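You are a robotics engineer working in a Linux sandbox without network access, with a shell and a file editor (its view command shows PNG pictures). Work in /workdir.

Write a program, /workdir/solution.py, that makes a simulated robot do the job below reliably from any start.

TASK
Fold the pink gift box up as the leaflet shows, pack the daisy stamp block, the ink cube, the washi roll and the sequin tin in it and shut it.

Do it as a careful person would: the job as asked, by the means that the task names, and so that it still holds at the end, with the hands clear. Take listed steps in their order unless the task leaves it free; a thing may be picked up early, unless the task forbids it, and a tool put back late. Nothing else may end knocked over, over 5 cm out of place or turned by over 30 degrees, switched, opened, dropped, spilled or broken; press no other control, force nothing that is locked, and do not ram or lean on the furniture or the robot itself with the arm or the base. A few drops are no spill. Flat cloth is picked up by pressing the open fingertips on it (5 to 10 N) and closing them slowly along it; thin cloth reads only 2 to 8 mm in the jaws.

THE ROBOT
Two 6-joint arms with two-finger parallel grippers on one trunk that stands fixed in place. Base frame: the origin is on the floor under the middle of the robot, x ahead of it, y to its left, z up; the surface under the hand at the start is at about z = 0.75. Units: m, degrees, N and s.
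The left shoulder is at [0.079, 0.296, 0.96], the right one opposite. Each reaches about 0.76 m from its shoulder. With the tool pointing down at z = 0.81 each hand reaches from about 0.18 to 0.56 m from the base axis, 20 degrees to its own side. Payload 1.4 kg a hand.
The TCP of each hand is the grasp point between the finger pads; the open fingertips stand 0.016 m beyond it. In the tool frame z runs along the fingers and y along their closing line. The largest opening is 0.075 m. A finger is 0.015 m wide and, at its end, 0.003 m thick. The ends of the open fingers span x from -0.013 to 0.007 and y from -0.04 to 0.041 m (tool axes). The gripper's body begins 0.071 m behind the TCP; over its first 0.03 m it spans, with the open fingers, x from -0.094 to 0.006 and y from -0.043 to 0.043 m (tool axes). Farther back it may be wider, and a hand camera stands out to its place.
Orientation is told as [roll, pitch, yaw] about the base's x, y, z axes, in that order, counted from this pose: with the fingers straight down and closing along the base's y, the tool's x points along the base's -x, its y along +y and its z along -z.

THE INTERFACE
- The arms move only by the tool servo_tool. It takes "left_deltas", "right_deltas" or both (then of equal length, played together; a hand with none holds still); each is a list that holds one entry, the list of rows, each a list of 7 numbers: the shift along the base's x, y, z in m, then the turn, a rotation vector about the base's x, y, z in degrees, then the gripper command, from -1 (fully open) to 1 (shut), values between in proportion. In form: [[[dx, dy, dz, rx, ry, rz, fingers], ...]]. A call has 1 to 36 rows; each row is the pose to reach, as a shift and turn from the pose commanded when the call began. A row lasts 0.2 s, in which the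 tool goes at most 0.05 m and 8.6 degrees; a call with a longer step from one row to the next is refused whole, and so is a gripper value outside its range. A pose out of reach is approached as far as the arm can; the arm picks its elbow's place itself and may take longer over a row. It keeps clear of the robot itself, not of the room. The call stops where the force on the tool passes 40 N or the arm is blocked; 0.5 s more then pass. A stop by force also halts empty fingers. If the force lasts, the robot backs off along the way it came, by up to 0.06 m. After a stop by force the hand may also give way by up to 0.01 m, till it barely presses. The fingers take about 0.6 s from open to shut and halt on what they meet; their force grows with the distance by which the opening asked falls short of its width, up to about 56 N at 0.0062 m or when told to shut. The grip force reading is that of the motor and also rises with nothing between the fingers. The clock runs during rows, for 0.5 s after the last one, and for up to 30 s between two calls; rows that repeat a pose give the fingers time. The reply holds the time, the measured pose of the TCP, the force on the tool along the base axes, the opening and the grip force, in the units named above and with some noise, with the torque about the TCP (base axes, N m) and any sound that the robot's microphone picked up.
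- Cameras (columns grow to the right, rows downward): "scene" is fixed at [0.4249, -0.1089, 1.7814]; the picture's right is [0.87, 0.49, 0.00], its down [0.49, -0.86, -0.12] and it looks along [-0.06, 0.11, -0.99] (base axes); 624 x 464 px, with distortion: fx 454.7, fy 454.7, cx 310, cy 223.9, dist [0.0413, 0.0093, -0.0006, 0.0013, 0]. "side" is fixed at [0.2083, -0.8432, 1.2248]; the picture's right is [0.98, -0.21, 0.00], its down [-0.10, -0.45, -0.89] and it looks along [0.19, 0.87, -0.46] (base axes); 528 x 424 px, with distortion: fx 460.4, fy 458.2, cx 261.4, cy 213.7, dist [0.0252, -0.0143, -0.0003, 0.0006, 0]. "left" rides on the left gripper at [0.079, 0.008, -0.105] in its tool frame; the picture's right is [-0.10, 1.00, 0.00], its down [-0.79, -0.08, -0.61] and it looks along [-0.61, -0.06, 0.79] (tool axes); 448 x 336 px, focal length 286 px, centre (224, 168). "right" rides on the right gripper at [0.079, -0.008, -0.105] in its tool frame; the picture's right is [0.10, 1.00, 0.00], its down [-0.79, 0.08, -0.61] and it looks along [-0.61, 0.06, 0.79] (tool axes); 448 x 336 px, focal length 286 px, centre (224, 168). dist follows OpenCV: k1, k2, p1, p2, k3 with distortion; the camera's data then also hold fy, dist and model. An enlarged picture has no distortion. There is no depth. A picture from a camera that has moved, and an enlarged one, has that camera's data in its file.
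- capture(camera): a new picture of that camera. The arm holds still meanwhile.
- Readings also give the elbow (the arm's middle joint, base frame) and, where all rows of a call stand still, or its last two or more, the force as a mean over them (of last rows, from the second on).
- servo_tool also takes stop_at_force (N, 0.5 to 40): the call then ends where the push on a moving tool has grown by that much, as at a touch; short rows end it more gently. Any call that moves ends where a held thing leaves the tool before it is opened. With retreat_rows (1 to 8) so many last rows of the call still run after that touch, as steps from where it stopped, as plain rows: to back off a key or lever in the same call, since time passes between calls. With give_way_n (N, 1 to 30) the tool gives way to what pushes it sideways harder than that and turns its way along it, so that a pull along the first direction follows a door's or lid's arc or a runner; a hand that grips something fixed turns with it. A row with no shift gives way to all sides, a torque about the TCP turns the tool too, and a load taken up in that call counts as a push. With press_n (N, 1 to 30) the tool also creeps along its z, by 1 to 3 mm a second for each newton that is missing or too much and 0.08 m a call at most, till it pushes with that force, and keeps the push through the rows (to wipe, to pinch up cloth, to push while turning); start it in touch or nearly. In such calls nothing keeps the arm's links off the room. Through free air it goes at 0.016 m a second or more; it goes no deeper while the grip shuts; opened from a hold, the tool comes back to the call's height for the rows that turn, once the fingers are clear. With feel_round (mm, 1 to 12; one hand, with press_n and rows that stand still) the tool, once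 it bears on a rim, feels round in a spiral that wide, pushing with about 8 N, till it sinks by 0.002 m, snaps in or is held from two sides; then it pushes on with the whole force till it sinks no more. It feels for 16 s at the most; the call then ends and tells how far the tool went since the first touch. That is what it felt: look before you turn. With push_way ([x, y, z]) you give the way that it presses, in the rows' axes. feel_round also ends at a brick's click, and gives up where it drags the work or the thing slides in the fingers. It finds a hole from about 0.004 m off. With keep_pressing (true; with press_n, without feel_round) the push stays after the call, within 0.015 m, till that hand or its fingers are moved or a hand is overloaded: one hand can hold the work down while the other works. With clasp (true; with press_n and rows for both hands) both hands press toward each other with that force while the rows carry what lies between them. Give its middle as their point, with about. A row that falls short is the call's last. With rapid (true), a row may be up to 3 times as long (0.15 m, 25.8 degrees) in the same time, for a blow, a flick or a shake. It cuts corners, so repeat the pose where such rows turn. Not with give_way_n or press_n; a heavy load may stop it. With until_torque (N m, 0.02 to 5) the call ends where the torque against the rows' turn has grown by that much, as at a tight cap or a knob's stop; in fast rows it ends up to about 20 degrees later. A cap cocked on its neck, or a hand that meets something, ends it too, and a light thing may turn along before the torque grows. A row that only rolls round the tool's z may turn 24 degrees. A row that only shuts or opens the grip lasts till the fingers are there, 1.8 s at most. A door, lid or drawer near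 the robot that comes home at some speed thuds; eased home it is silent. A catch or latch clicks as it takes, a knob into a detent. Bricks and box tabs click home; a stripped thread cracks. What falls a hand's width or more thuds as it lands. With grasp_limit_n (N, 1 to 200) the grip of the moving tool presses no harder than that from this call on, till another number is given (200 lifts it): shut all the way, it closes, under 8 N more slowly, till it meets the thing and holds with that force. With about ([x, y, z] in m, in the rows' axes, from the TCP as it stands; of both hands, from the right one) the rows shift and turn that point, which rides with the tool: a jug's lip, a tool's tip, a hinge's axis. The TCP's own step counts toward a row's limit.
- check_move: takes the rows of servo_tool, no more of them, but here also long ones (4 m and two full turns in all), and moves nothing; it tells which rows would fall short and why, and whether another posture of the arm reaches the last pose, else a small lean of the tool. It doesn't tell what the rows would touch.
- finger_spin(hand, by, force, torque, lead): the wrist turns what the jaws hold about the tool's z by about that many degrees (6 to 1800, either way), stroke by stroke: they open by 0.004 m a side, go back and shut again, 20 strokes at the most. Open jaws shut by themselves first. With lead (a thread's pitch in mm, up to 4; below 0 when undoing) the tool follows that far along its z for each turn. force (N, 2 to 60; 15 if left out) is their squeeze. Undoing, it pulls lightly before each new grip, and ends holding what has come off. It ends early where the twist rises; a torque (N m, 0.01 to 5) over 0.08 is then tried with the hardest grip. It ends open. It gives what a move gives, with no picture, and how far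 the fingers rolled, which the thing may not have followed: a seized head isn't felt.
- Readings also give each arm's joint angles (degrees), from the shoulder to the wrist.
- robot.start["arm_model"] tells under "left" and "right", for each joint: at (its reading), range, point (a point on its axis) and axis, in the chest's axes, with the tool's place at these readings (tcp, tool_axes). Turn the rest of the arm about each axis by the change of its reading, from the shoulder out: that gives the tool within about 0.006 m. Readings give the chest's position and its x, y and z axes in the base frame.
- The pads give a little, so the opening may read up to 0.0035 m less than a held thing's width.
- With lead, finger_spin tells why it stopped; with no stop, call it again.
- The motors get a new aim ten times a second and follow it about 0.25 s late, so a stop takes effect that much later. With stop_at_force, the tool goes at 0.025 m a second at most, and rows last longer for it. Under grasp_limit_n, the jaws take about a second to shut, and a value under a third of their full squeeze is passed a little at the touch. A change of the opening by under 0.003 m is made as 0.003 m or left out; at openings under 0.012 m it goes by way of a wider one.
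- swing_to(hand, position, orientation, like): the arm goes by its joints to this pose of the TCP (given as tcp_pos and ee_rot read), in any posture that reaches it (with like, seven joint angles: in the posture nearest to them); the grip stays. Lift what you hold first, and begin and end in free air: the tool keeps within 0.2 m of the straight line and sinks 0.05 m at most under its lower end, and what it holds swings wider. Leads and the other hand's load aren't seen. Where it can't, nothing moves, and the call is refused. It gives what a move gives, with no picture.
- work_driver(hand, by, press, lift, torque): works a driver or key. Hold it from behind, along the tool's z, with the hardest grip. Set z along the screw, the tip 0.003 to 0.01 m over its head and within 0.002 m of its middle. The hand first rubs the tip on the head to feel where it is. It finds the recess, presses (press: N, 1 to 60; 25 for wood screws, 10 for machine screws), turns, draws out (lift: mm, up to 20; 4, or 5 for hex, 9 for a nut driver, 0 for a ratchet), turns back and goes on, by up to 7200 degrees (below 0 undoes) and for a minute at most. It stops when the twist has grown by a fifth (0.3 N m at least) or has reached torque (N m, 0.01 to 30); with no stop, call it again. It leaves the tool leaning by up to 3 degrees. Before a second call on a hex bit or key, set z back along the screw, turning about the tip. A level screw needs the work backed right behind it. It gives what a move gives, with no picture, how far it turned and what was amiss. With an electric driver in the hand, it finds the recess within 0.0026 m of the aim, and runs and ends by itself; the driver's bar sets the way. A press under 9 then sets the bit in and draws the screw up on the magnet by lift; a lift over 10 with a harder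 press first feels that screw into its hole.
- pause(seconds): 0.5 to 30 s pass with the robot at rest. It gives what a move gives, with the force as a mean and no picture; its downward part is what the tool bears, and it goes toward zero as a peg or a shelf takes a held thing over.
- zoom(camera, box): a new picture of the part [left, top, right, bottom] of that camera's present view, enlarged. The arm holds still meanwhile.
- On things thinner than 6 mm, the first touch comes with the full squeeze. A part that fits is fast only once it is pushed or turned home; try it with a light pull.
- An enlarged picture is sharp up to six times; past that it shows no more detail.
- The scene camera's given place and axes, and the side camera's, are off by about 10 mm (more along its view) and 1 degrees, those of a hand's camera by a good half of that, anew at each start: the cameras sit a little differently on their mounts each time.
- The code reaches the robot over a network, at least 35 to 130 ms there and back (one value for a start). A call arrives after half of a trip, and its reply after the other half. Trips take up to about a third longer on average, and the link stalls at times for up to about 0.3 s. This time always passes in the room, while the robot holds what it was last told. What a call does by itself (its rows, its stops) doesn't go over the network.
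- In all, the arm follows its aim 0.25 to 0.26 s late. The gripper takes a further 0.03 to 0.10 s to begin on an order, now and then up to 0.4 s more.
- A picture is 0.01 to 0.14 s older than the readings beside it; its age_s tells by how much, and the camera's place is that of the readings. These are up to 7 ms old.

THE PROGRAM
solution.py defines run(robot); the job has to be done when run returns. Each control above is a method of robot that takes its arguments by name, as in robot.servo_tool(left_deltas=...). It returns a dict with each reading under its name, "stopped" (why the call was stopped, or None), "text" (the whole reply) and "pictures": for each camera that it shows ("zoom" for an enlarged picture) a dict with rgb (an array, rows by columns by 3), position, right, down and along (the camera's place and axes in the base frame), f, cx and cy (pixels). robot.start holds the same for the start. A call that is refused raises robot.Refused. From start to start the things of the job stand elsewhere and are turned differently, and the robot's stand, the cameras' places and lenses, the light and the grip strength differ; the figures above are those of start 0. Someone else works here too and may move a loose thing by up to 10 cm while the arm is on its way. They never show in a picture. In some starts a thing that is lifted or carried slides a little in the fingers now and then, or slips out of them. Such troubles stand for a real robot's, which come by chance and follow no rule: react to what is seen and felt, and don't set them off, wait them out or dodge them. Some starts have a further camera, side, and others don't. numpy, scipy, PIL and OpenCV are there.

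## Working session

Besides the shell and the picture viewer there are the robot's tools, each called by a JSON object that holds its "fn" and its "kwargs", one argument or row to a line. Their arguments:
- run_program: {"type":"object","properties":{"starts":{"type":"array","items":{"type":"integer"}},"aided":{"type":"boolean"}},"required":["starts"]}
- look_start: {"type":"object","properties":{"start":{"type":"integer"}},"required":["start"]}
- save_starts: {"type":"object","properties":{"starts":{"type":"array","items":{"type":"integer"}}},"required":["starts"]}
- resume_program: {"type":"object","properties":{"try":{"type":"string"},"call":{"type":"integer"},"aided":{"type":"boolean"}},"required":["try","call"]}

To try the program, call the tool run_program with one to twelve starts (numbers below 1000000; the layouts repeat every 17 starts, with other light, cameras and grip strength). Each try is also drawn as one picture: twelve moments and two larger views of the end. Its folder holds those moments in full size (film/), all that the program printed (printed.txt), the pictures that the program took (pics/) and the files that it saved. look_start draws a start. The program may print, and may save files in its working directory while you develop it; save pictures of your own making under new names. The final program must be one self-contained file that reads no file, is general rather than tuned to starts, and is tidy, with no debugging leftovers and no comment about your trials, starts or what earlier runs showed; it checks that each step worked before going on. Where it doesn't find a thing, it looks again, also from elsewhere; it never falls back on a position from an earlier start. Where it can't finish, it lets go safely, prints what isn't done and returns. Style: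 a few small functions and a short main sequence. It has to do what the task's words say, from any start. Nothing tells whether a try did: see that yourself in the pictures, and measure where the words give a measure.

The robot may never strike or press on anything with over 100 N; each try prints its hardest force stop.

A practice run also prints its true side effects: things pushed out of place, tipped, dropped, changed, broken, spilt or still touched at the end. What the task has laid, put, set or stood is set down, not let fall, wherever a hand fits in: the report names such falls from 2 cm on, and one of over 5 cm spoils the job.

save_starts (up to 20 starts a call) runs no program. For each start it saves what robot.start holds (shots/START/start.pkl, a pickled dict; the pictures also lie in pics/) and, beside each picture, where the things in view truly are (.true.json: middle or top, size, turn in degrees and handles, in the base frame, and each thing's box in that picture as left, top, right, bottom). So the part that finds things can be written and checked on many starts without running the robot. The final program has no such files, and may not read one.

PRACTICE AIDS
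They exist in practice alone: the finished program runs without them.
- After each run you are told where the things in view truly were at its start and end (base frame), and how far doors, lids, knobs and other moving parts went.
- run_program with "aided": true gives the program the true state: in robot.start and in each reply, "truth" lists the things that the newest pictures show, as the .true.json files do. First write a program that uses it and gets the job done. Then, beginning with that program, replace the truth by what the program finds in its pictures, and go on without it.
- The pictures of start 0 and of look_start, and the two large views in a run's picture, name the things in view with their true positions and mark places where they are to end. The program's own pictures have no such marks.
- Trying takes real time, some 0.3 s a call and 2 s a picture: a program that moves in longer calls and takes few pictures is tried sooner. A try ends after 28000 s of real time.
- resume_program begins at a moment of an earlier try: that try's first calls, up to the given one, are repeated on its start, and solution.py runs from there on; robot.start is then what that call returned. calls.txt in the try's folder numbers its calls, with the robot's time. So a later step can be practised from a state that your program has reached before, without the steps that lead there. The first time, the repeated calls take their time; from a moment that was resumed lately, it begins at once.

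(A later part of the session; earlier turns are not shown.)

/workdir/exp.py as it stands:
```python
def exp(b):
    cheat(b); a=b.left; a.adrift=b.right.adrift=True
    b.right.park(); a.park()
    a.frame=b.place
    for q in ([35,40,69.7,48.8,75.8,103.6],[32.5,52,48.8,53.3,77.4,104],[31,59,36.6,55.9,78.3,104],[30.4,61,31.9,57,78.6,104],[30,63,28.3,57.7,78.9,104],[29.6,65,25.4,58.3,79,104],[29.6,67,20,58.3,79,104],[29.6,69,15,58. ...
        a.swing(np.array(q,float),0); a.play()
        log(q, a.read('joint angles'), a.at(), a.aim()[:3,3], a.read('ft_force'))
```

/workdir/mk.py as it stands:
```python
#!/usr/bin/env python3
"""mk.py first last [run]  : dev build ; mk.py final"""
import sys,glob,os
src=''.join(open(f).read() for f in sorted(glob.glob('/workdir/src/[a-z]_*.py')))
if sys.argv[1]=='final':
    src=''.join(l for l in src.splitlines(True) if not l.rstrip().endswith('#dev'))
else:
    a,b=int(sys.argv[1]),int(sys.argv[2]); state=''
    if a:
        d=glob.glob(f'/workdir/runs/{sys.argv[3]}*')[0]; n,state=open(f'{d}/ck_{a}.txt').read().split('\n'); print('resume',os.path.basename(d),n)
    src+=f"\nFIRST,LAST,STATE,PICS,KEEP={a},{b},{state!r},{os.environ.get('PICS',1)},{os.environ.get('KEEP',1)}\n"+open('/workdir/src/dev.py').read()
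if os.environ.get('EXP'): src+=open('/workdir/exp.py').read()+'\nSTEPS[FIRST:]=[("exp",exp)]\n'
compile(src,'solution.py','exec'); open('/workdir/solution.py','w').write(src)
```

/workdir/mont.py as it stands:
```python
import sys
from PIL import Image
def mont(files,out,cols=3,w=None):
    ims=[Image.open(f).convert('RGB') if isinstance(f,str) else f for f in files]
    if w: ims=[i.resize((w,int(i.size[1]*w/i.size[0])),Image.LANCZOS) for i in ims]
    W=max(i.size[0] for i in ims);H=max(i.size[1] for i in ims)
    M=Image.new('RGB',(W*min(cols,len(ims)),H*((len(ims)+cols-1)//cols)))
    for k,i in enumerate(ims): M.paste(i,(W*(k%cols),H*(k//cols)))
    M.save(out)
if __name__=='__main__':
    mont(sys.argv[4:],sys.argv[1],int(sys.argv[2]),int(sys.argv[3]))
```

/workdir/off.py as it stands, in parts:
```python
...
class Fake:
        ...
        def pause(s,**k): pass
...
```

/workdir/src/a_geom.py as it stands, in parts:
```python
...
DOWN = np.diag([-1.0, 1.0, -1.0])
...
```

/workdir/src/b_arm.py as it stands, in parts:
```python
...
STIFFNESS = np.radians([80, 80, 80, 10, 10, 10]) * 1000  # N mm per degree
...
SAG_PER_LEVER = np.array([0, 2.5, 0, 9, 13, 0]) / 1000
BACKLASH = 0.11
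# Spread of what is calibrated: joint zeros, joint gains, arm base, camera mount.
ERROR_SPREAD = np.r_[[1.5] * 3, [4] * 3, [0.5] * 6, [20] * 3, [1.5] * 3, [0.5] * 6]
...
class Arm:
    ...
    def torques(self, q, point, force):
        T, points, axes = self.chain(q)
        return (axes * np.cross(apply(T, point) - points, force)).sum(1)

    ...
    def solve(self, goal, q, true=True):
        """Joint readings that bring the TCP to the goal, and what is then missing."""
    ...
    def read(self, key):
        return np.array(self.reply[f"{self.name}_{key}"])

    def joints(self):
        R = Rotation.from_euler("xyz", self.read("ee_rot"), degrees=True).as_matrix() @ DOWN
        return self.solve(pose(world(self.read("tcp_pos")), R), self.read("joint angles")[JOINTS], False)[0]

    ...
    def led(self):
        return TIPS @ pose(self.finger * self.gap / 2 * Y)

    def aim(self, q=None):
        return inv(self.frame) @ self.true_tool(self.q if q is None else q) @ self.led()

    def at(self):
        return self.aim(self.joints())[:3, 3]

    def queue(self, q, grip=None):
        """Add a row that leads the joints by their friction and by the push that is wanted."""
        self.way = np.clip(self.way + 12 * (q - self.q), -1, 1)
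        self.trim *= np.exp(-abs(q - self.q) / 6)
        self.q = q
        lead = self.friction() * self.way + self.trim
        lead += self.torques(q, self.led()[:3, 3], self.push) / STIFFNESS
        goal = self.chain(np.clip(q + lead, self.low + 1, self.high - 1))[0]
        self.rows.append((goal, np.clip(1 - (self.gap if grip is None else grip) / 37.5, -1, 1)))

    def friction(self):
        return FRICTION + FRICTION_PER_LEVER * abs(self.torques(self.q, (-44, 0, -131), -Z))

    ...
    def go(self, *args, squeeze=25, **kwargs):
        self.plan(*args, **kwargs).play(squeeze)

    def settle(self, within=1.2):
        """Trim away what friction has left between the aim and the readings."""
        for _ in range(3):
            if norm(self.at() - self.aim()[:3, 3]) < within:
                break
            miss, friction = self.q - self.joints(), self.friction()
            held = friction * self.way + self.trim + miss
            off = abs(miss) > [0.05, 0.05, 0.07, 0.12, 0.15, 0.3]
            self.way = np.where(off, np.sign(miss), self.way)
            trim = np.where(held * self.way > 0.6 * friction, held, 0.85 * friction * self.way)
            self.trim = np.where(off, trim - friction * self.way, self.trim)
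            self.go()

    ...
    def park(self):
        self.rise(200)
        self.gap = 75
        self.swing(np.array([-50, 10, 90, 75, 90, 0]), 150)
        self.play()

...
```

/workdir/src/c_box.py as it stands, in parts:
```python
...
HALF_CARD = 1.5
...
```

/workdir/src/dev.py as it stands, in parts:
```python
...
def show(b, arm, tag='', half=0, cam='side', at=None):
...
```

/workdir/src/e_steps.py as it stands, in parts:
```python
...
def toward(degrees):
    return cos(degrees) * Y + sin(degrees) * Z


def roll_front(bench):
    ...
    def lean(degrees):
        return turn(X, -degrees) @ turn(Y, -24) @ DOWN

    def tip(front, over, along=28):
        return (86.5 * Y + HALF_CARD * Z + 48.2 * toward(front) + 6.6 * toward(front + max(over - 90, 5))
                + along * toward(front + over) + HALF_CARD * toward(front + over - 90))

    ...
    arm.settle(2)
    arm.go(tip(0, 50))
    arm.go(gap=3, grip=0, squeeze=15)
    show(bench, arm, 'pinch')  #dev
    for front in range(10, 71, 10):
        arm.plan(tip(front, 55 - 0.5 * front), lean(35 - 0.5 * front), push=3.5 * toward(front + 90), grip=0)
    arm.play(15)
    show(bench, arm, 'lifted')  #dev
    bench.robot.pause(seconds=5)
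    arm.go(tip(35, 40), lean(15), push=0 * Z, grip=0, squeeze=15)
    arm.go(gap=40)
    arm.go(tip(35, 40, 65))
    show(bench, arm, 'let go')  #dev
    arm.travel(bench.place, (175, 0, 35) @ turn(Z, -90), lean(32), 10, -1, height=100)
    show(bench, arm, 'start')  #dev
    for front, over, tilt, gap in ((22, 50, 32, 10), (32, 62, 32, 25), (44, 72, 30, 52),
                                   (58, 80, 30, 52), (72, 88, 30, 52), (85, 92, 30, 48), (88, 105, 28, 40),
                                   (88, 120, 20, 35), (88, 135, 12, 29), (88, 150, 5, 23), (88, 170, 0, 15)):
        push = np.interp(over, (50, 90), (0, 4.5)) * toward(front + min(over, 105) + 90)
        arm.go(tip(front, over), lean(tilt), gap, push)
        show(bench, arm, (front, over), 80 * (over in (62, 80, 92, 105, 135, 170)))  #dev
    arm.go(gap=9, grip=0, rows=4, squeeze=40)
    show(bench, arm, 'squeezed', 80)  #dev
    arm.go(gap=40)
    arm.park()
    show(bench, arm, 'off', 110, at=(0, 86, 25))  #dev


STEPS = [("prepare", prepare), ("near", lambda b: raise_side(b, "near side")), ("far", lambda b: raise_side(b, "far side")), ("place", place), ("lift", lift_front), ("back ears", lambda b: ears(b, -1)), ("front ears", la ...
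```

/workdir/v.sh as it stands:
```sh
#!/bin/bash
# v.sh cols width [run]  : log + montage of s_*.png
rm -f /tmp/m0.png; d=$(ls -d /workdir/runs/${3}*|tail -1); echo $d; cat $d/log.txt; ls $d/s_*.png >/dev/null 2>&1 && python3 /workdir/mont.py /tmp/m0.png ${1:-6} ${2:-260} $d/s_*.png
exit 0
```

```bash
cd /workdir && ./v.sh 4 330
```

```text
/workdir/runs/044_start9
hold r [-26 -37   2] e [ 0 -3 -3] F [ 0 -2 25] Ty-0.1 o3/0 box [-1  0  0  1  0] fbe:86 ffe:86 fs:82 nbe:88 nfe:78 ns:79 top:-1
cheat [ 395.  -217.4] -11.0 top:-1 inner:41 fs:82 ffe:86 fbe:86 ns:79 nfe:78 nbe:88
pinch l [  0 158  24] e [ 0 -2  2] F [-2  2  1] Ty0.0 o2/17 box [0 0 0 0 0] front:1 inner:51 top:1
lifted l [ -1 109  81] e [0 3 0] F [-3  6 -2] Ty0.1 o3/18 box [0 0 0 0 0] front:60 inner:32 nfe:80 ns:77
let go l [  0 149  92] e [ 0 -1 -4] F [0 1 0] Ty-0.0 o41/0 box [0 0 0 0 0] front:30 inner:44 nfe:78
start l [ -3 175  32] e [-3  0 -3] F [1 0 0] Ty0.0 o11/0 box [0 0 0 0 0] 
(22, 50) l [  1 146  48] e [ 1 -2 -1] F [-2  1  1] Ty-0.1 o11/0 box [0 0 0 0 0] 
(32, 62) l [  0 131  57] e [ 0 -1 -2] F [-1  3 -1] Ty0.0 o25/0 box [0 0 0 0 0] front:38 inner:51
(44, 72) l [ -1 115  64] e [-1  0 -2] F [-1  3  1] Ty0.0 o52/0 box [0 0 0 0 0] front:51 inner:55 top:3
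(58, 80) l [ -2 101  62] e [-2  5 -6] F [-1  3  2] Ty0.0 o52/0 box [0 0 0 0 0] front:57 inner:71 nfe:79 ns:76 top:6
(72, 88) l [-2 89 57] e [-2 11 -8] F [-2  5  4] Ty-0.0 o52/0 box [0 0 0 0 0] front:64 inner:87 nfe:81 top:9
(85, 92) l [-3 73 54] e [-3 10 -5] F [-2  3  6] Ty0.0 o49/0 box [0 0 0 0 0] ffe:88 front:80 nfe:103
(88, 105) l [-3 66 52] e [-3  7  1] F [-3  3  6] Ty0.0 o40/1 box [0 0 0 0 0] ffe:89 front:89 nfe:114 ns:80
(88, 120) l [-3 62 51] e [-3  2  7] F [-4  3  9] Ty0.1 o36/0 box [0 0 0 0 0] ffe:109 front:93 nfe:119 ns:82
(88, 135) l [-3 61 51] e [-3 -1 14] F [-5  3  9] Ty0.1 o29/0 box [0 0 0 0 0] ffe:108 nfe:117
(88, 150) l [-3 62 51] e [-3 -4 20] F [-5  3 11] Ty0.0 o23/0 box [0 0 0 0 0] ffe:106
(88, 170) l [-1 69 51] e [-1 -6 27] F [-5  3 12] Ty0.1 o18/14 box [0 0 0 0 0] inner:88
squeezed l [ 1 77 55] e [ 1  2 31] F [-4  4 14] Ty0.1 o0/3 box [0 0 0 0 0] ffe:93 front:91 inner:75 nfe:93 top:7
off l [-251  667  229] e [ 0 -2 -1] F [1 1 1] Ty0.0 o75/0 box [0 0 0 0 0] ffe:86 fs:81 front:51 inner:47 nfe:79 ns:80 top:1
== done 7 front call 308 sim 629 real 83
```

View /tmp/m0.png

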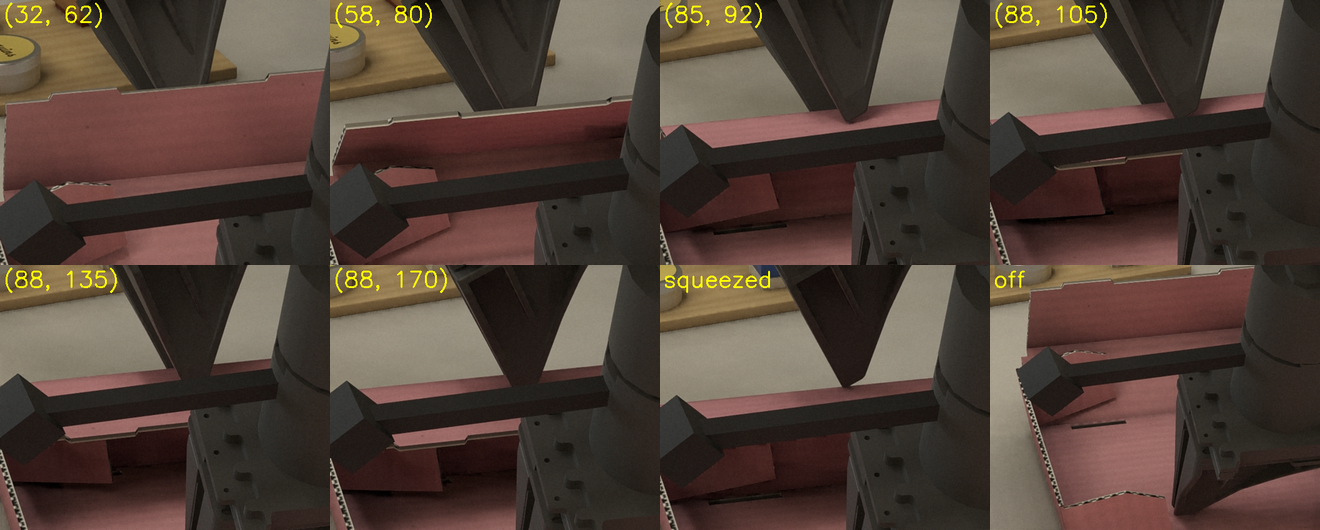

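```bash
cd /workdir
python3 - <<'E'
s=open('src/b_arm.py').read()
s=s.replace('''    def settle(self,''','''    def insist(self, most, within=2):
        """Push harder, up to a limit, where the card keeps the fingers from their aim."""
        for _ in range(3):
            miss = self.frame[:3, :3] @ (self.aim()[:3, 3] - self.at())
            if norm(miss) < within:
                break
            levers = np.array([self.torques(self.q, self.led()[:3, 3], axis) for axis in np.eye(3)])
            push = self.push + 0.8 * np.linalg.solve(np.radians(levers / STIFFNESS) @ levers.T + np.eye(3), miss)
            self.go(push=push @ self.frame[:3, :3] * min(1, most / norm(push)))

    def settle(self,''')
open('src/b_arm.py','w').write(s)
s=open('src/e_steps.py').read()
i=s.index("    for front, over, tilt, gap in"); j=s.index("    arm.go(gap=9, grip=0")
s=s[:i]+'''    for front, over, tilt in ((22, 50, 32), (38, 56, 36), (50, 68, 40), (58, 84, 45), (72, 76, 45), (85, 64, 45),
                              (84, 79, 34), (83, 94, 24), (82, 109, 14), (83, 123, 6), (85, 140, 0), (88, 158, 0), (90, 172, 0)):
        at, outward = tip(front, over, 32), toward(front - 90)
        arm.go(at, lean(tilt), (HALF_CARD + (86.5 * Y - at) @ outward) / (toward(-tilt) @ outward))
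        arm.insist(16)
        show(bench, arm, (front, over, (arm.push @ arm.frame[:3, :3]).round().tolist()), 80 * (over in (64, 94, 109, 123, 140, 172)))  #dev
'''+s[j:]
s=s.replace("    bench.robot.pause(seconds=5)\n","")
open('src/e_steps.py','w').write(s)
E
./mk.py 7 7 042
```

```text
resume 042_start9 266
```

{"fn": "resume_program", "kwargs": {
  "try": "042_start9",
  "call": 266,
  "aided": true
}}

```text
start 9: the program ran to its end; ended at 656 s after 79 calls; force stops 0; side effects: kit box is still touched; picture: runs/045_start9/film.png
truly, at the start (base frame, m): pink gift box middle [0.398, -0.153, 0.751], turned -177.0 degrees; daisy stamp block middle [0.499, 0.195, 0.768], turned -88.0 degrees; pink gift box inside top [0.398, -0.155, 0.753], turned -177.0 degrees; ink cube middle [0.497, 0.115, 0.768], turned -98.0 degrees; washi roll middle [0.409, 0.198, 0.768], turned 88.0 degrees; sequin tin middle [0.407, 0.118, 0.767], turned -82.0 degrees; order board middle [0.453, 0.156, 0.754], turned -92.0 degrees; pink gift box right front ear middle [0.272, -0.047, 0.751], turned to -0.0 degrees (shut 90.0, open 0.0); pink gift box right side middle [0.278, -0.16, 0.751], turned to 0.0 degrees (shut 90.0, open 0.0); pink gift box front wall middle [0.392, -0.043, 0.751], turned to -0.0 degrees (shut 90.0, open 0.0); pink gift box wall top middle [0.391, -0.015, 0.751], turned to -0.0 degrees (shut 90.0, open 0.0); pink gift box inner wall middle [0.389, 0.012, 0.751], turned to 0.0 degrees (shut 90.0, open 0.0); pink gift box right back ear middle [0.284, -0.27, 0.751], turned to 0.0 degrees (shut 90.0, open 0.0); pink gift box back wall middle [0.404, -0.264, 0.751], turned to -0.0 degrees (shut 90.0, open 0.0); pink gift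 box left front ear middle [0.513, -0.035, 0.751], turned to -0.0 degrees (shut 90.0, open 0.0); pink gift box left side middle [0.519, -0.147, 0.751], turned to 0.0 degrees (shut 90.0, open 0.0)
truly, at the end (base frame, m): pink gift box middle [0.401, -0.195, 0.751], turned 171.0 degrees; daisy stamp block middle [0.499, 0.195, 0.768], turned -88.0 degrees; pink gift box inside top [0.401, -0.197, 0.753], turned 171.0 degrees; ink cube middle [0.497, 0.115, 0.768], turned -98.0 degrees; washi roll middle [0.409, 0.198, 0.768], turned 88.0 degrees; sequin tin middle [0.407, 0.118, 0.767], turned -82.0 degrees; pink gift box right back ear middle [0.314, -0.266, 0.78], turned to 88.0 degrees (shut 90.0, open 0.0); pink gift box back wall middle [0.383, -0.304, 0.752], turned to 1.3 degrees (shut 90.0, open 0.0); pink gift box right side middle [0.301, -0.179, 0.775], turned to 79.7 degrees (shut 90.0, open 0.0); pink gift box left back ear middle [0.459, -0.291, 0.779], turned to 85.8 degrees (shut 90.0, open 0.0); pink gift box left side middle [0.499, -0.211, 0.775], turned to 82.0 degrees (shut 90.0, open 0.0); pink gift box right front ear middle [0.344, -0.096, 0.78], turned to 79.6 degrees (shut 90.0, open 0.0); pink gift box front wall middle [0.417, -0.095, 0.771], turned to 52.3 degrees (shut 90.0, open 0.0); pink gift box left front ear middle [0.485, -0.122, 0.779], turned to 86.4 degrees (shut 90.0, open 0.0); pink gift box inner wall middle [0.418, -0.089, 0.815], turned to 68.0 degrees (shut 90.0, open 0.0); pink gift box wall top middle [0.42, -0.078, 0.792], turned to 1.0 degrees (shut 90.0, open 0.0)
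truly, parts that move: pink gift box right front ear turns from 90 (shut) to 0 (open) degrees: -0 at the start, -0 to 103 on the way, 79.6 at the end; pink gift box right side turns from 90 (shut) to 0 (open) degrees: 0 at the start, 0 to 84.6 on the way, 79.7 at the end; pink gift box front wall turns from 90 (shut) to 0 (open) degrees: -0 at the start, -0 to 92.1 on the way, 52.3 at the end; pink gift box wall top turns from 90 (shut) to 0 (open) degrees: -0 at the start, -1.4 to 10.1 on the way, 1 at the end; pink gift box inner wall turns from 90 (shut) to 0 (open) degrees: 0 at the start, 0 to 120.4 on the way, 68 at the end; pink gift box right back ear turns from 90 (shut) to 0 (open) degrees: 0 at the start, 0 to 88.3 on the way, 88 at the end; pink gift box back wall turns from 90 (shut) to 0 (open) degrees: -0 at the start, -0 to 1.3 on the way, 1.3 at the end; pink gift box left front ear turns from 90 (shut) to 0 (open) degrees: -0 at the start, -0 to 103.3 on the way, 86.4 at the end
```

```bash
cd /workdir && ./v.sh 4 330
```

```text
/workdir/runs/045_start9
hold r [-26 -38   2] e [ 0 -3 -3] F [ 0 -2 25] Ty-0.1 o3/0 box [-1  0  0  1  0] fbe:86 ffe:86 fs:82 nbe:88 nfe:78 ns:79 top:-1
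cheat [ 395.  -217.4] -11.0 top:-1 inner:41 fs:82 ffe:86 fbe:86 ns:79 nfe:78 nbe:88
pinch l [  2 158  24] e [ 2 -3  1] F [-3  2  3] Ty-0.0 o2/17 box [0 0 0 0 0] inner:51 top:2
lifted l [  1 106  82] e [1 0 1] F [-5  6 -1] Ty-0.2 o3/18 box [0 0 0 0 0] front:63 inner:28 nfe:82 ns:77 top:0
let go l [ -1 149  92] e [-1  0 -4] F [-2 -1 -1] Ty-0.0 o40/0 box [0 0 0 0 0] front:28 inner:46 nfe:78
start l [ -4 175  32] e [-4  0 -3] F [0 0 1] Ty0.0 o9/0 box [0 0 0 0 0] 
(22, 50, [-0.0, 0.0, 1.0]) l [  0 148  53] e [0 0 0] F [ 1  1 -1] Ty0.0 o34/0 box [0 0 0 0 0] 
(38, 56, [0.0, -1.0, 1.0]) l [  0 128  68] e [ 0 -1  1] F [ 0  1 -2] Ty0.0 o31/0 box [0 0 0 0 0] front:42 inner:50 top:2
(50, 68, [0.0, -1.0, -1.0]) l [  1 104  76] e [ 1 -3  4] F [-2  2  1] Ty0.0 o31/0 box [0 0 0 0 0] front:48 inner:65 top:4
(58, 84, [1.0, -3.0, -2.0]) l [ 0 92 70] e [0 2 1] F [0 1 2] Ty0.0 o37/0 box [0 0 0 0 0] front:51 inner:77 top:6
(72, 76, [3.0, -6.0, -4.0]) l [ 0 74 79] e [ 0 -2  7] F [-4  5  7] Ty0.1 o36/0 box [0 0 0 0 0] front:72 inner:57 nfe:84 ns:75 top:5
(85, 64, [3.0, -3.0, -5.0]) l [ 0 57 82] e [ 0 -7  8] F [-5  4  8] Ty0.1 o39/0 box [0 0 0 0 0] ffe:92 front:91 inner:50 nfe:92 top:4
(84, 79, [0.0, -0.0, -3.0]) l [ 4 60 66] e [ 4 -2  0] F [-2  2  6] Ty0.0 o36/0 box [0 0 0 0 0] ffe:89 front:86 inner:66 nfe:88 top:5
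(83, 94, [-1.0, 0.0, -3.0]) l [ 3 61 60] e [3 0 1] F [0 2 5] Ty0.0 o37/1 box [0 0 0 0 0] front:82 inner:80 nfe:89 top:7
(82, 109, [-1.0, 1.0, -4.0]) l [ 2 57 56] e [ 2 -4  5] F [2 1 7] Ty-0.0 o34/1 box [0 0 0 0 0] front:86 inner:84 nfe:96 ns:77
(83, 123, [-0.0, 2.0, -7.0]) l [ 2 56 50] e [ 2 -4  7] F [-1  0  9] Ty0.1 o34/2 box [0 0 0 0 0] ffe:91 front:91 inner:88 nfe:101 ns:80
(85, 140, [1.0, 1.0, -13.0]) l [ 2 58 45] e [ 2 -4 12] F [-3  1 17] Ty0.1 o30/8 box [0 0 0 0 0] ffe:103 front:92 inner:94 nfe:102 ns:82
(88, 158, [3.0, -1.0, -16.0]) l [ 4 64 45] e [ 4 -3 22] F [-2 -1 19] Ty0.1 o24/10 box [0 0 0 0 0] ffe:100 fs:84 inner:102 nfe:100 ns:84 top:5
(90, 172, [4.0, -2.0, -15.0]) l [ 4 72 45] e [ 4 -2 26] F [-6  3 18] Ty0.0 o17/6 box [0 0 0 0 0] ffe:90 fs:83 front:90 inner:112 nfe:90 ns:83 top:7
squeezed l [ 3 74 43] e [ 3 -1 24] F [-7  5 23] Ty-0.1 o13/37 box [0 0 0 0 0] inner:117
off l [-252  667  228] e [-1 -1 -2] F [1 1 1] Ty0.0 o75/0 box [-11  23   0   2   0] back:1 ffe:86 front:52 inner:68 nfe:80 ns:80 top:1
== done 7 front call 345 sim 656 real 124
```

View /tmp/m0.png

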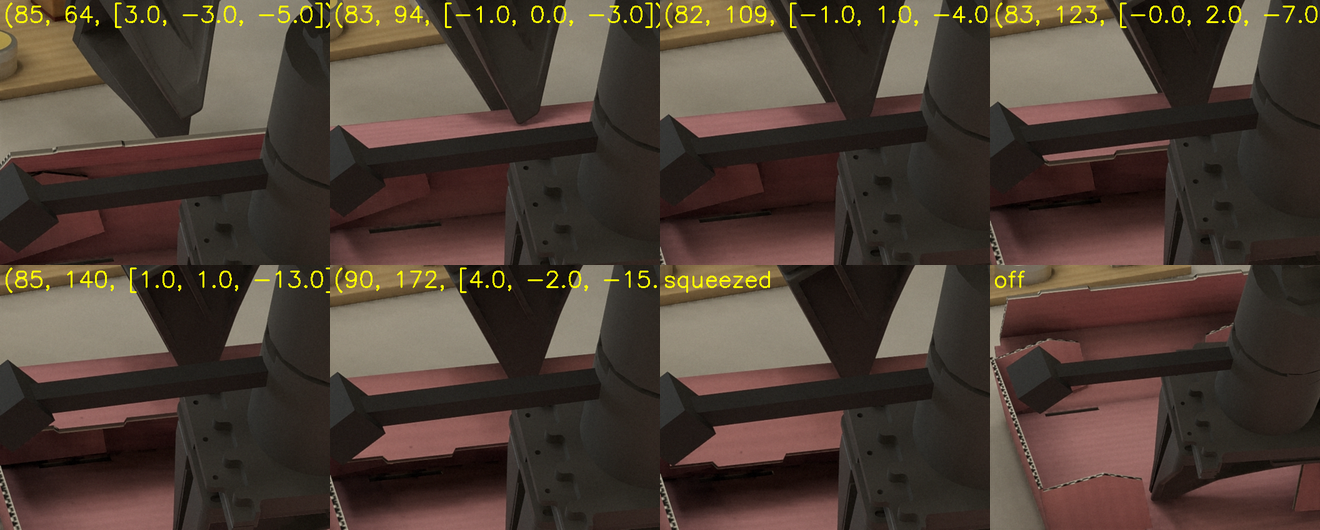

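```bash
cd /workdir && python3 - <<'E'
s=open('src/b_arm.py').read()
s=s.replace("BACKLASH = 0.11\n","FLEX = np.array([0.06, 0.05, 0.05, 0.9, 1, 0.9]) / 1000  # degrees per N mm that the readings miss\nBACKLASH = 0.11\n")
s=s.replace("""        return self.aim(self.joints())[:3, 3]
""","""        return self.aim(self.joints() - FLEX * self.load())[:3, 3]

    def load(self):
        return self.torques(self.q, self.led()[:3, 3], self.push)
""")
s=s.replace("""        lead = self.friction() * self.way + self.trim
        lead += self.torques(q, self.led()[:3, 3], self.push) / STIFFNESS
""","""        lead = self.friction() * self.way + self.trim + self.load() * (1 / STIFFNESS + FLEX)
""")
open('src/b_arm.py','w').write(s)
s=open('src/e_steps.py').read()
i=s.index("    for front, over, tilt in"); j=s.index("    arm.go(gap=9, grip=0")
s=s[:i]+'''    for front, over, tilt, clear in ((22, 50, 32, 0), (38, 56, 36, 0), (50, 68, 40, 0), (58, 84, 45, 0), (72, 76, 45, 0), (83, 66, 45, 0),
                                     (83, 80, 34, 0), (83, 94, 26, 3), (83, 107, 20, 8), (84, 120, 14, 8), (85, 133, 8, 8),
                                     (86, 146, 3, 5), (88, 160, 0, 2), (90, 172, 0, 0)):
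        at, outward = tip(front, over, 34), toward(front - 90)
        arm.go(at, lean(tilt), clear + (HALF_CARD + (86.5 * Y - at) @ outward) / (toward(-tilt) @ outward))
        arm.insist(25)
        show(bench, arm, (front, over, (arm.push @ arm.frame[:3, :3]).round().tolist()), 80 * (over in (120, 146, 172)))  #dev
'''+s[j:]
s=s.replace("    arm.go(gap=40)\n    arm.park()","    arm.go(gap=40, push=0 * Z)\n    arm.park()").replace("'squeezed', 80","'squeezed'")
open('src/e_steps.py','w').write(s)
E
./mk.py 7 7 042
```

```text
resume 042_start9 266
```

{"fn": "resume_program", "kwargs": {
  "try": "042_start9",
  "call": 266,
  "aided": true
}}

```text
start 9: the program ran to its end; ended at 670 s after 85 calls; force stops 0; side effects: none; picture: runs/046_start9/film.png
truly, at the start (base frame, m): pink gift box middle [0.398, -0.153, 0.751], turned -177.0 degrees; daisy stamp block middle [0.499, 0.195, 0.768], turned -88.0 degrees; pink gift box inside top [0.398, -0.155, 0.753], turned -177.0 degrees; ink cube middle [0.497, 0.115, 0.768], turned -98.0 degrees; washi roll middle [0.409, 0.198, 0.768], turned 88.0 degrees; sequin tin middle [0.407, 0.118, 0.767], turned -82.0 degrees; order board middle [0.453, 0.156, 0.754], turned -92.0 degrees; pink gift box right front ear middle [0.272, -0.047, 0.751], turned to -0.0 degrees (shut 90.0, open 0.0); pink gift box right side middle [0.278, -0.16, 0.751], turned to 0.0 degrees (shut 90.0, open 0.0); pink gift box front wall middle [0.392, -0.043, 0.751], turned to -0.0 degrees (shut 90.0, open 0.0); pink gift box wall top middle [0.391, -0.015, 0.751], turned to -0.0 degrees (shut 90.0, open 0.0); pink gift box inner wall middle [0.389, 0.012, 0.751], turned to 0.0 degrees (shut 90.0, open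 0.0); pink gift box right back ear middle [0.284, -0.27, 0.751], turned to 0.0 degrees (shut 90.0, open 0.0); pink gift box back wall middle [0.404, -0.264, 0.751], turned to -0.0 degrees (shut 90.0, open 0.0); pink gift box left front ear middle [0.513, -0.035, 0.751], turned to -0.0 degrees (shut 90.0, open 0.0); pink gift box left side middle [0.519, -0.147, 0.751], turned to 0.0 degrees (shut 90.0, open 0.0)
truly, at the end (base frame, m): pink gift box middle [0.421, -0.136, 0.751], turned 168.0 degrees; daisy stamp block middle [0.499, 0.195, 0.768], turned -88.0 degrees; pink gift box inside top [0.421, -0.137, 0.753], turned 168.0 degrees; ink cube middle [0.497, 0.115, 0.768], turned -98.0 degrees; washi roll middle [0.409, 0.198, 0.768], turned 88.0 degrees; sequin tin middle [0.407, 0.118, 0.767], turned -82.0 degrees; pink gift box back wall middle [0.398, -0.244, 0.753], turned to 3.5 degrees (shut 90.0, open 0.0); pink gift box right back ear middle [0.331, -0.203, 0.78], turned to 87.4 degrees (shut 90.0, open 0.0); pink gift box left back ear middle [0.475, -0.235, 0.779], turned to 85.2 degrees (shut 90.0, open 0.0); pink gift box lid middle [0.377, -0.346, 0.77], turned to 7.8 degrees (shut 90.0, open 0.0); pink gift box right lid wing middle [0.268, -0.325, 0.771], turned to 1.4 degrees (shut 90.0, open 0.0); pink gift box right side middle [0.323, -0.115, 0.775], turned to 79.6 degrees (shut 90.0, open 0.0); pink gift box left side middle [0.519, -0.157, 0.775], turned to 81.9 degrees (shut 90.0, open 0.0); pink gift box left lid wing middle [0.484, -0.372, 0.771], turned to 0.5 degrees (shut 90.0, open 0.0); pink gift box lid flap middle [0.356, -0.442, 0.791], turned to 1.2 degrees (shut 90.0, open 0.0); pink gift box right front ear middle [0.369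, -0.033, 0.78], turned to 78.4 degrees (shut 90.0, open 0.0)
truly, parts that move: pink gift box right front ear turns from 90 (shut) to 0 (open) degrees: -0 at the start, -0 to 101.5 on the way, 78.4 at the end; pink gift box right side turns from 90 (shut) to 0 (open) degrees: 0 at the start, 0 to 89.2 on the way, 79.6 at the end; pink gift box front wall turns from 90 (shut) to 0 (open) degrees: -0 at the start, -0 to 90.6 on the way, 36.3 at the end; pink gift box wall top turns from 90 (shut) to 0 (open) degrees: -0 at the start, -1.4 to 57.8 on the way, 24.1 at the end; pink gift box inner wall turns from 90 (shut) to 0 (open) degrees: 0 at the start, 0 to 125.4 on the way, 100.8 at the end; pink gift box right back ear turns from 90 (shut) to 0 (open) degrees: 0 at the start, 0 to 88.3 on the way, 87.4 at the end; pink gift box back wall turns from 90 (shut) to 0 (open) degrees: -0 at the start, -0 to 19.4 on the way, 3.5 at the end; pink gift box left front ear turns from 90 (shut) to 0 (open) degrees: -0 at the start, -0 to 90.2 on the way, 84.9 at the end
```

```bash
cd /workdir && ./v.sh 4 330 | tail -18
```

```text
(58, 84, [2.0, -3.0, -2.0]) l [ 0 91 72] e [0 2 1] F [-2  4  4] Ty0.0 o39/0 box [0 0 0 0 0] front:50 inner:78 top:6
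(72, 76, [3.0, -5.0, -5.0]) l [ 0 71 82] e [ 0 -4  9] F [-5  6  8] Ty0.1 o38/0 box [0 0 0 0 0] front:74 inner:56 nfe:84 ns:75 top:5
(83, 66, [3.0, -2.0, -7.0]) l [ 6 65 64] e [  6   0 -11] F [-1  0  3] Ty0.0 o42/1 box [0 0 0 0 0] front:78 inner:80 nfe:86 top:7
(83, 80, [-0.0, 1.0, -3.0]) l [ 5 61 63] e [ 5  1 -5] F [0 1 4] Ty0.0 o39/1 box [0 0 0 0 0] inner:83 nfe:88
(83, 94, [-1.0, -0.0, -4.0]) l [ 5 60 61] e [5 1 2] F [0 2 5] Ty0.0 o42/1 box [0 0 0 0 0] ffe:88 front:80 inner:84 ns:76
(83, 107, [-2.0, 1.0, -4.0]) l [ 4 53 58] e [ 4 -4  6] F [0 0 6] Ty0.0 o45/2 box [0 0 0 0 0] ffe:89 front:85 inner:87 nfe:96 ns:78
(84, 120, [-2.0, 3.0, -7.0]) l [ 4 49 54] e [ 4 -8 11] F [ 1 -2  9] Ty-0.0 o43/2 box [0 0 0 0 0] front:88 inner:92 nfe:100 ns:81 top:8
(85, 133, [-4.0, 5.0, -6.0]) l [ 6 53 38] e [ 6 -6  4] F [ 3 -4  7] Ty-0.1 o41/3 box [0 0 0 0 0] ffe:90 fs:84 front:90 inner:116 nfe:90 ns:84 top:13
(86, 146, [-5.0, 7.0, -8.0]) l [ 6 55 33] e [ 6 -7  6] F [ 7 -8  9] Ty-0.0 o33/4 box [0 0 0 0 0] fs:85 inner:120 ns:85 top:19
TEXT ['stopped in row 1 (left hand): the held thing left the tool; the commanded pose is now the measured one']
(88, 160, [-1.0, 4.0, -10.0]) l [-25  95   4] e [-25  27 -17] F [ 0 -2 10] Ty-0.0 o23/6 box [-22  31   0   0   0] fs:87 inner:123 ns:87 top:43
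TEXT ['stopped in row 2 (left hand): the held thing left the tool; the commanded pose is now the measured one']
TEXT ['stopped in row 1 (left hand): the held thing left the tool; the commanded pose is now the measured one']
(90, 172, [7.0, -5.0, -13.0]) l [-18 102   6] e [-18  28 -11] F [-3  3 13] Ty0.2 o14/4 box [-17  25   0  -3   0] inner:121 top:54
squeezed l [-1 86  4] e [ -1  12 -13] F [-5  6 12] Ty0.3 o9/37 box [ 4  8  0 -1  0] top:58
TEXT ['stopped in row 3 (left hand): the held thing left the tool; the commanded pose is now the measured one']
off l [-251  667  229] e [ 0 -1 -1] F [2 3 1] Ty0.0 o75/0 box [-2 85  0 -1  0] back:4 fs:82 flap:1 lid:8 nfe:78 ns:80 nw:1
== done 7 front call 351 sim 670 real 153
```

View /tmp/m0.png

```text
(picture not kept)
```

```bash
cd /workdir
python3 - <<'E'
s=open('src/b_arm.py').read()
i=s.index("    def insist("); j=s.index("    def settle(")
s=s[:i]+'''    def insist(self, least, most):
        """Push harder, within limits, where the card keeps the fingers from their aim."""
        for _ in range(3):
            axes = self.frame[:3, :3]
            levers = np.array([self.torques(self.q, self.led()[:3, 3], axis) for axis in axes.T])
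            give = np.radians(levers / STIFFNESS) @ levers.T + np.eye(3)
            push = self.push @ axes + 0.7 * np.linalg.solve(give, self.aim()[:3, 3] - self.at())
            push = np.clip(push, least, most)
            if norm(give @ (push - self.push @ axes)) < 1.5:
                break
            self.go(push=push)

'''+s[j:]
open('src/b_arm.py','w').write(s)
s=open('src/e_steps.py').read()
i=s.index("    for front, over, tilt, clear in"); j=s.index("STEPS = ")
s=s[:i]+'''    for front, over, tilt, clear in ((22, 50, 32, 0), (38, 56, 36, 0), (50, 68, 40, 0), (58, 84, 45, 0), (72, 80, 42, 0), (82, 72, 38, 0),
                                     (83, 82, 32, 0), (83, 94, 26, 3), (85, 107, 18, 7), (88, 120, 9, 7), (90, 135, 0, 6)):
        at, outward = tip(front, over, 33), toward(front - 90)
        arm.go(at, lean(tilt), clear + (HALF_CARD + (86.5 * Y - at) @ outward) / (toward(-tilt) @ outward))
        arm.insist((-1, -5, -20), (1, 3, 1))
        show(bench, arm, (front, over, (arm.push @ arm.frame[:3, :3]).round().tolist()))  #dev
    arm.go(push=-12 * Z)
    show(bench, arm, 'pushed')  #dev
    arm.go(grip=0, rows=5, squeeze=25)
    show(bench, arm, 'squeezed')  #dev


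def latch(bench):
    arm = bench.left
    arm.finger, arm.gap, arm.q = 0, 10, arm.joints()
    for squeeze in (10, 16, 24):
        arm.go(gap=14, push=0 * Z)
        arm.go((0, 83, 28), push=5 * Z)
        show(bench, arm, 'up')  #dev
        arm.go(grip=0, rows=3, squeeze=squeeze)
        for push in (15, 25, 33):
            arm.go(grip=0, push=-push * Z, squeeze=squeeze)
            show(bench, arm, (squeeze, push))  #dev
    arm.go(gap=40)
    arm.go(push=0 * Z)
    show(bench, arm, 'open', 80)  #dev


'''+s[j:].replace('roll_front)]','roll_front), ("latch", latch)]')
open('src/e_steps.py','w').write(s)
E
./mk.py 7 8 042
```

```text
resume 042_start9 266
```

{"fn": "resume_program", "kwargs": {
  "try": "042_start9",
  "call": 266,
  "aided": true
}}

```text
start 9: the program ran to its end; ended at 657 s after 70 calls; force stops 1, the hardest at 46 N; side effects: kit box is still touched; kit box front is still touched; kit box roll is still touched; kit box inner is still touched; picture: runs/047_start9/film.png
truly, at the start (base frame, m): pink gift box middle [0.398, -0.153, 0.751], turned -177.0 degrees; daisy stamp block middle [0.499, 0.195, 0.768], turned -88.0 degrees; pink gift box inside top [0.398, -0.155, 0.753], turned -177.0 degrees; ink cube middle [0.497, 0.115, 0.768], turned -98.0 degrees; washi roll middle [0.409, 0.198, 0.768], turned 88.0 degrees; sequin tin middle [0.407, 0.118, 0.767], turned -82.0 degrees; order board middle [0.453, 0.156, 0.754], turned -92.0 degrees; pink gift box right front ear middle [0.272, -0.047, 0.751], turned to -0.0 degrees (shut 90.0, open 0.0); pink gift box right side middle [0.278, -0.16, 0.751], turned to 0.0 degrees (shut 90.0, open 0.0); pink gift box front wall middle [0.392, -0.043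, 0.751], turned to -0.0 degrees (shut 90.0, open 0.0); pink gift box wall top middle [0.391, -0.015, 0.751], turned to -0.0 degrees (shut 90.0, open 0.0); pink gift box inner wall middle [0.389, 0.012, 0.751], turned to 0.0 degrees (shut 90.0, open 0.0); pink gift box right back ear middle [0.284, -0.27, 0.751], turned to 0.0 degrees (shut 90.0, open 0.0); pink gift box back wall middle [0.404, -0.264, 0.751], turned to -0.0 degrees (shut 90.0, open 0.0); pink gift box left front ear middle [0.513, -0.035, 0.751], turned to -0.0 degrees (shut 90.0, open 0.0); pink gift box left side middle [0.519, -0.147, 0.751], turned to 0.0 degrees (shut 90.0, open 0.0)
truly, at the end (base frame, m): pink gift box middle [0.402, -0.226, 0.752], turned 172.0 degrees; daisy stamp block middle [0.499, 0.195, 0.768], turned -88.0 degrees; pink gift box inside top [0.402, -0.227, 0.753], turned 172.0 degrees; ink cube middle [0.497, 0.115, 0.768], turned -98.0 degrees; washi roll middle [0.409, 0.198, 0.768], turned 88.0 degrees; sequin tin middle [0.407, 0.118, 0.767], turned -82.0 degrees; pink gift box inner wall middle [0.421, -0.093, 0.779], turned to 57.2 degrees (shut 90.0, open 0.0); pink gift box wall top middle [0.422, -0.09, 0.754], turned to 45.6 degrees (shut 90.0, open 0.0); pink gift box front wall middle [0.418, -0.116, 0.752], turned to 0.0 degrees (shut 90.0, open 0.0); pink gift box right back ear middle [0.314, -0.298, 0.782], turned to 88.1 degrees (shut 90.0, open 0.0); pink gift box back wall middle [0.387, -0.335, 0.752], turned to -0.0 degrees (shut 90.0, open 0.0); pink gift box left front ear middle [0.485, -0.151, 0.78], turned to 86.4 degrees (shut 90.0, open 0.0); pink gift box right side middle [0.3, -0.211, 0.775], turned to 74.1 degrees (shut 90.0, open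 0.0); pink gift box right front ear middle [0.34, -0.126, 0.782], turned to 77.5 degrees (shut 90.0, open 0.0); pink gift box left back ear middle [0.464, -0.32, 0.779], turned to 86.0 degrees (shut 90.0, open 0.0); pink gift box left side middle [0.502, -0.24, 0.775], turned to 80.8 degrees (shut 90.0, open 0.0)
truly, parts that move: pink gift box right front ear turns from 90 (shut) to 0 (open) degrees: -0 at the start, -0 to 90.3 on the way, 77.5 at the end; pink gift box right side turns from 90 (shut) to 0 (open) degrees: 0 at the start, 0 to 79.1 on the way, 74.1 at the end; pink gift box front wall turns from 90 (shut) to 0 (open) degrees: -0 at the start, -0 to 90.5 on the way, 0 at the end; pink gift box wall top turns from 90 (shut) to 0 (open) degrees: -0 at the start, -2 to 45.6 on the way, 45.6 at the end; pink gift box inner wall turns from 90 (shut) to 0 (open) degrees: 0 at the start, 0 to 77.2 on the way, 57.2 at the end; pink gift box right back ear turns from 90 (shut) to 0 (open) degrees: 0 at the start, 0 to 88.3 on the way, 88.1 at the end; pink gift box back wall turns from 90 (shut) to 0 (open) degrees: -0 at the start, -0 to 0.6 on the way, -0 at the end; pink gift box left front ear turns from 90 (shut) to 0 (open) degrees: -0 at the start, -0 to 90.2 on the way, 86.4 at the end
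```

```bash
cd /workdir && ./v.sh 4 330 | tail -n +8
```

```text
(22, 50, [-0.0, 0.0, 1.0]) l [  0 150  52] e [ 0  1 -1] F [ 0  1 -1] Ty-0.0 o35/0 box [0 0 0 0 0] 
(38, 56, [0.0, -1.0, 1.0]) l [  0 130  68] e [ 0  1 -1] F [ 0  1 -1] Ty0.0 o32/0 box [0 0 0 0 0] front:42 inner:47 top:1
(50, 68, [0.0, -1.0, -1.0]) l [  3 103  79] e [ 3 -4  5] F [-3  2  1] Ty-0.0 o32/0 box [0 0 0 0 0] front:49 inner:65 top:4
(58, 84, [-0.0, -2.0, -1.0]) l [ 3 90 73] e [3 0 3] F [0 2 5] Ty0.0 o35/0 box [0 0 0 0 0] front:50 inner:77 top:6
(72, 80, [1.0, -5.0, -5.0]) l [ 2 75 79] e [2 0 9] F [-5  6  9] Ty0.1 o37/0 box [0 0 0 0 0] front:64 inner:68 nfe:81 ns:75
(82, 72, [0.0, -2.0, -6.0]) l [ 2 53 84] e [  2 -12  12] F [-2  1  9] Ty0.0 o37/0 box [0 0 0 0 0] ffe:89 front:86 inner:57 nfe:88 top:5
(83, 82, [1.0, -2.0, -9.0]) l [ 2 56 79] e [ 2 -5 14] F [-4  5 16] Ty0.1 o37/0 box [0 0 0 0 0] ffe:87 front:77 inner:68 nfe:85
(83, 94, [1.0, -5.0, -4.0]) l [-18  86  16] e [-18  27 -43] F [1 5 3] Ty0.1 o41/3 box [0 0 0 0 0] front:28 inner:54 nfe:78 top:2
(85, 107, [1.0, -5.0, -4.0]) l [-20  60  38] e [-20   4 -12] F [-4  6  4] Ty0.2 o44/2 box [0 0 0 0 0] front:66 inner:20 nfe:82 top:-2
(88, 120, [1.0, -2.0, 1.0]) l [-10  54  28] e [-10  -2 -14] F [-4  3 -1] Ty0.1 o41/1 box [0 0 0 0 0] front:79 inner:40 nfe:86 top:0
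(90, 135, [-0.0, -1.0, 1.0]) l [ 3 55 30] e [ 3 -2 -2] F [1 1 1] Ty-0.0 o38/0 box [0 0 0 0 0] ffe:88 front:83 nfe:87
pushed l [ 0 81 10] e [  0  24 -23] F [ 6 -2 12] Ty0.4 o37/10 box [0 0 0 0 0] ffe:86 front:46 inner:73 nfe:78 top:5
squeezed l [ 0 77 19] e [  0  20 -13] F [ 8 -1 15] Ty1.2 o21/18 box [0 0 0 0 0] front:61 inner:56 nfe:80
== done 7 front call 324 sim 638 real 83
TEXT ['stopped in row 3 (left hand): the held thing left the tool; the commanded pose is now the measured one']
IK short left 5 [ 55.4  71.4  33.   55.  109.4  42.6]
up l [ 8 89 41] e [ 9  5 13] F [1 0 0] Ty0.1 o14/1 box [0 0 1 0 0] ffe:88 fs:81 front:80 inner:29 nfe:86 top:-0
(10, 15) l [10 78 44] e [11 -6 16] F [-2  4 13] Ty-0.2 o3/12 box [1 0 0 1 0] ffe:90 front:90 inner:4 nfe:90 ns:74 top:1
(10, 25) l [ 6 77 32] e [ 7 -7  4] F [ 6 -2 22] Ty0.5 o4/10 box [ 1 -1  1  1  0] inner:8 top:-0
(10, 33) l [ 5 77 27] e [ 6 -7 -1] F [ 7 -3 28] Ty0.5 o4/11 box [ 1 -1  1  1  0] front:89 nfe:89
up l [11 84 51] e [11  0 23] F [-3  3 -2] Ty-0.0 o15/2 box [ 1 -1  1  1  1] ffe:88 front:84 inner:23 nfe:88
(16, 15) l [16 87 53] e [16  4 25] F [ 2  4 15] Ty-0.1 o3/18 box [ 2 -4  0  0  0] ffe:86 front:75 inner:14 nfe:85 top:6
TEXT ['stopped in row 3 (left hand): the force on the tool passed its limit at 46 N (the readings are from after the stop); the commanded pose is now the measured one']
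FAILED latch Stuck('the left arm was held up') 
```

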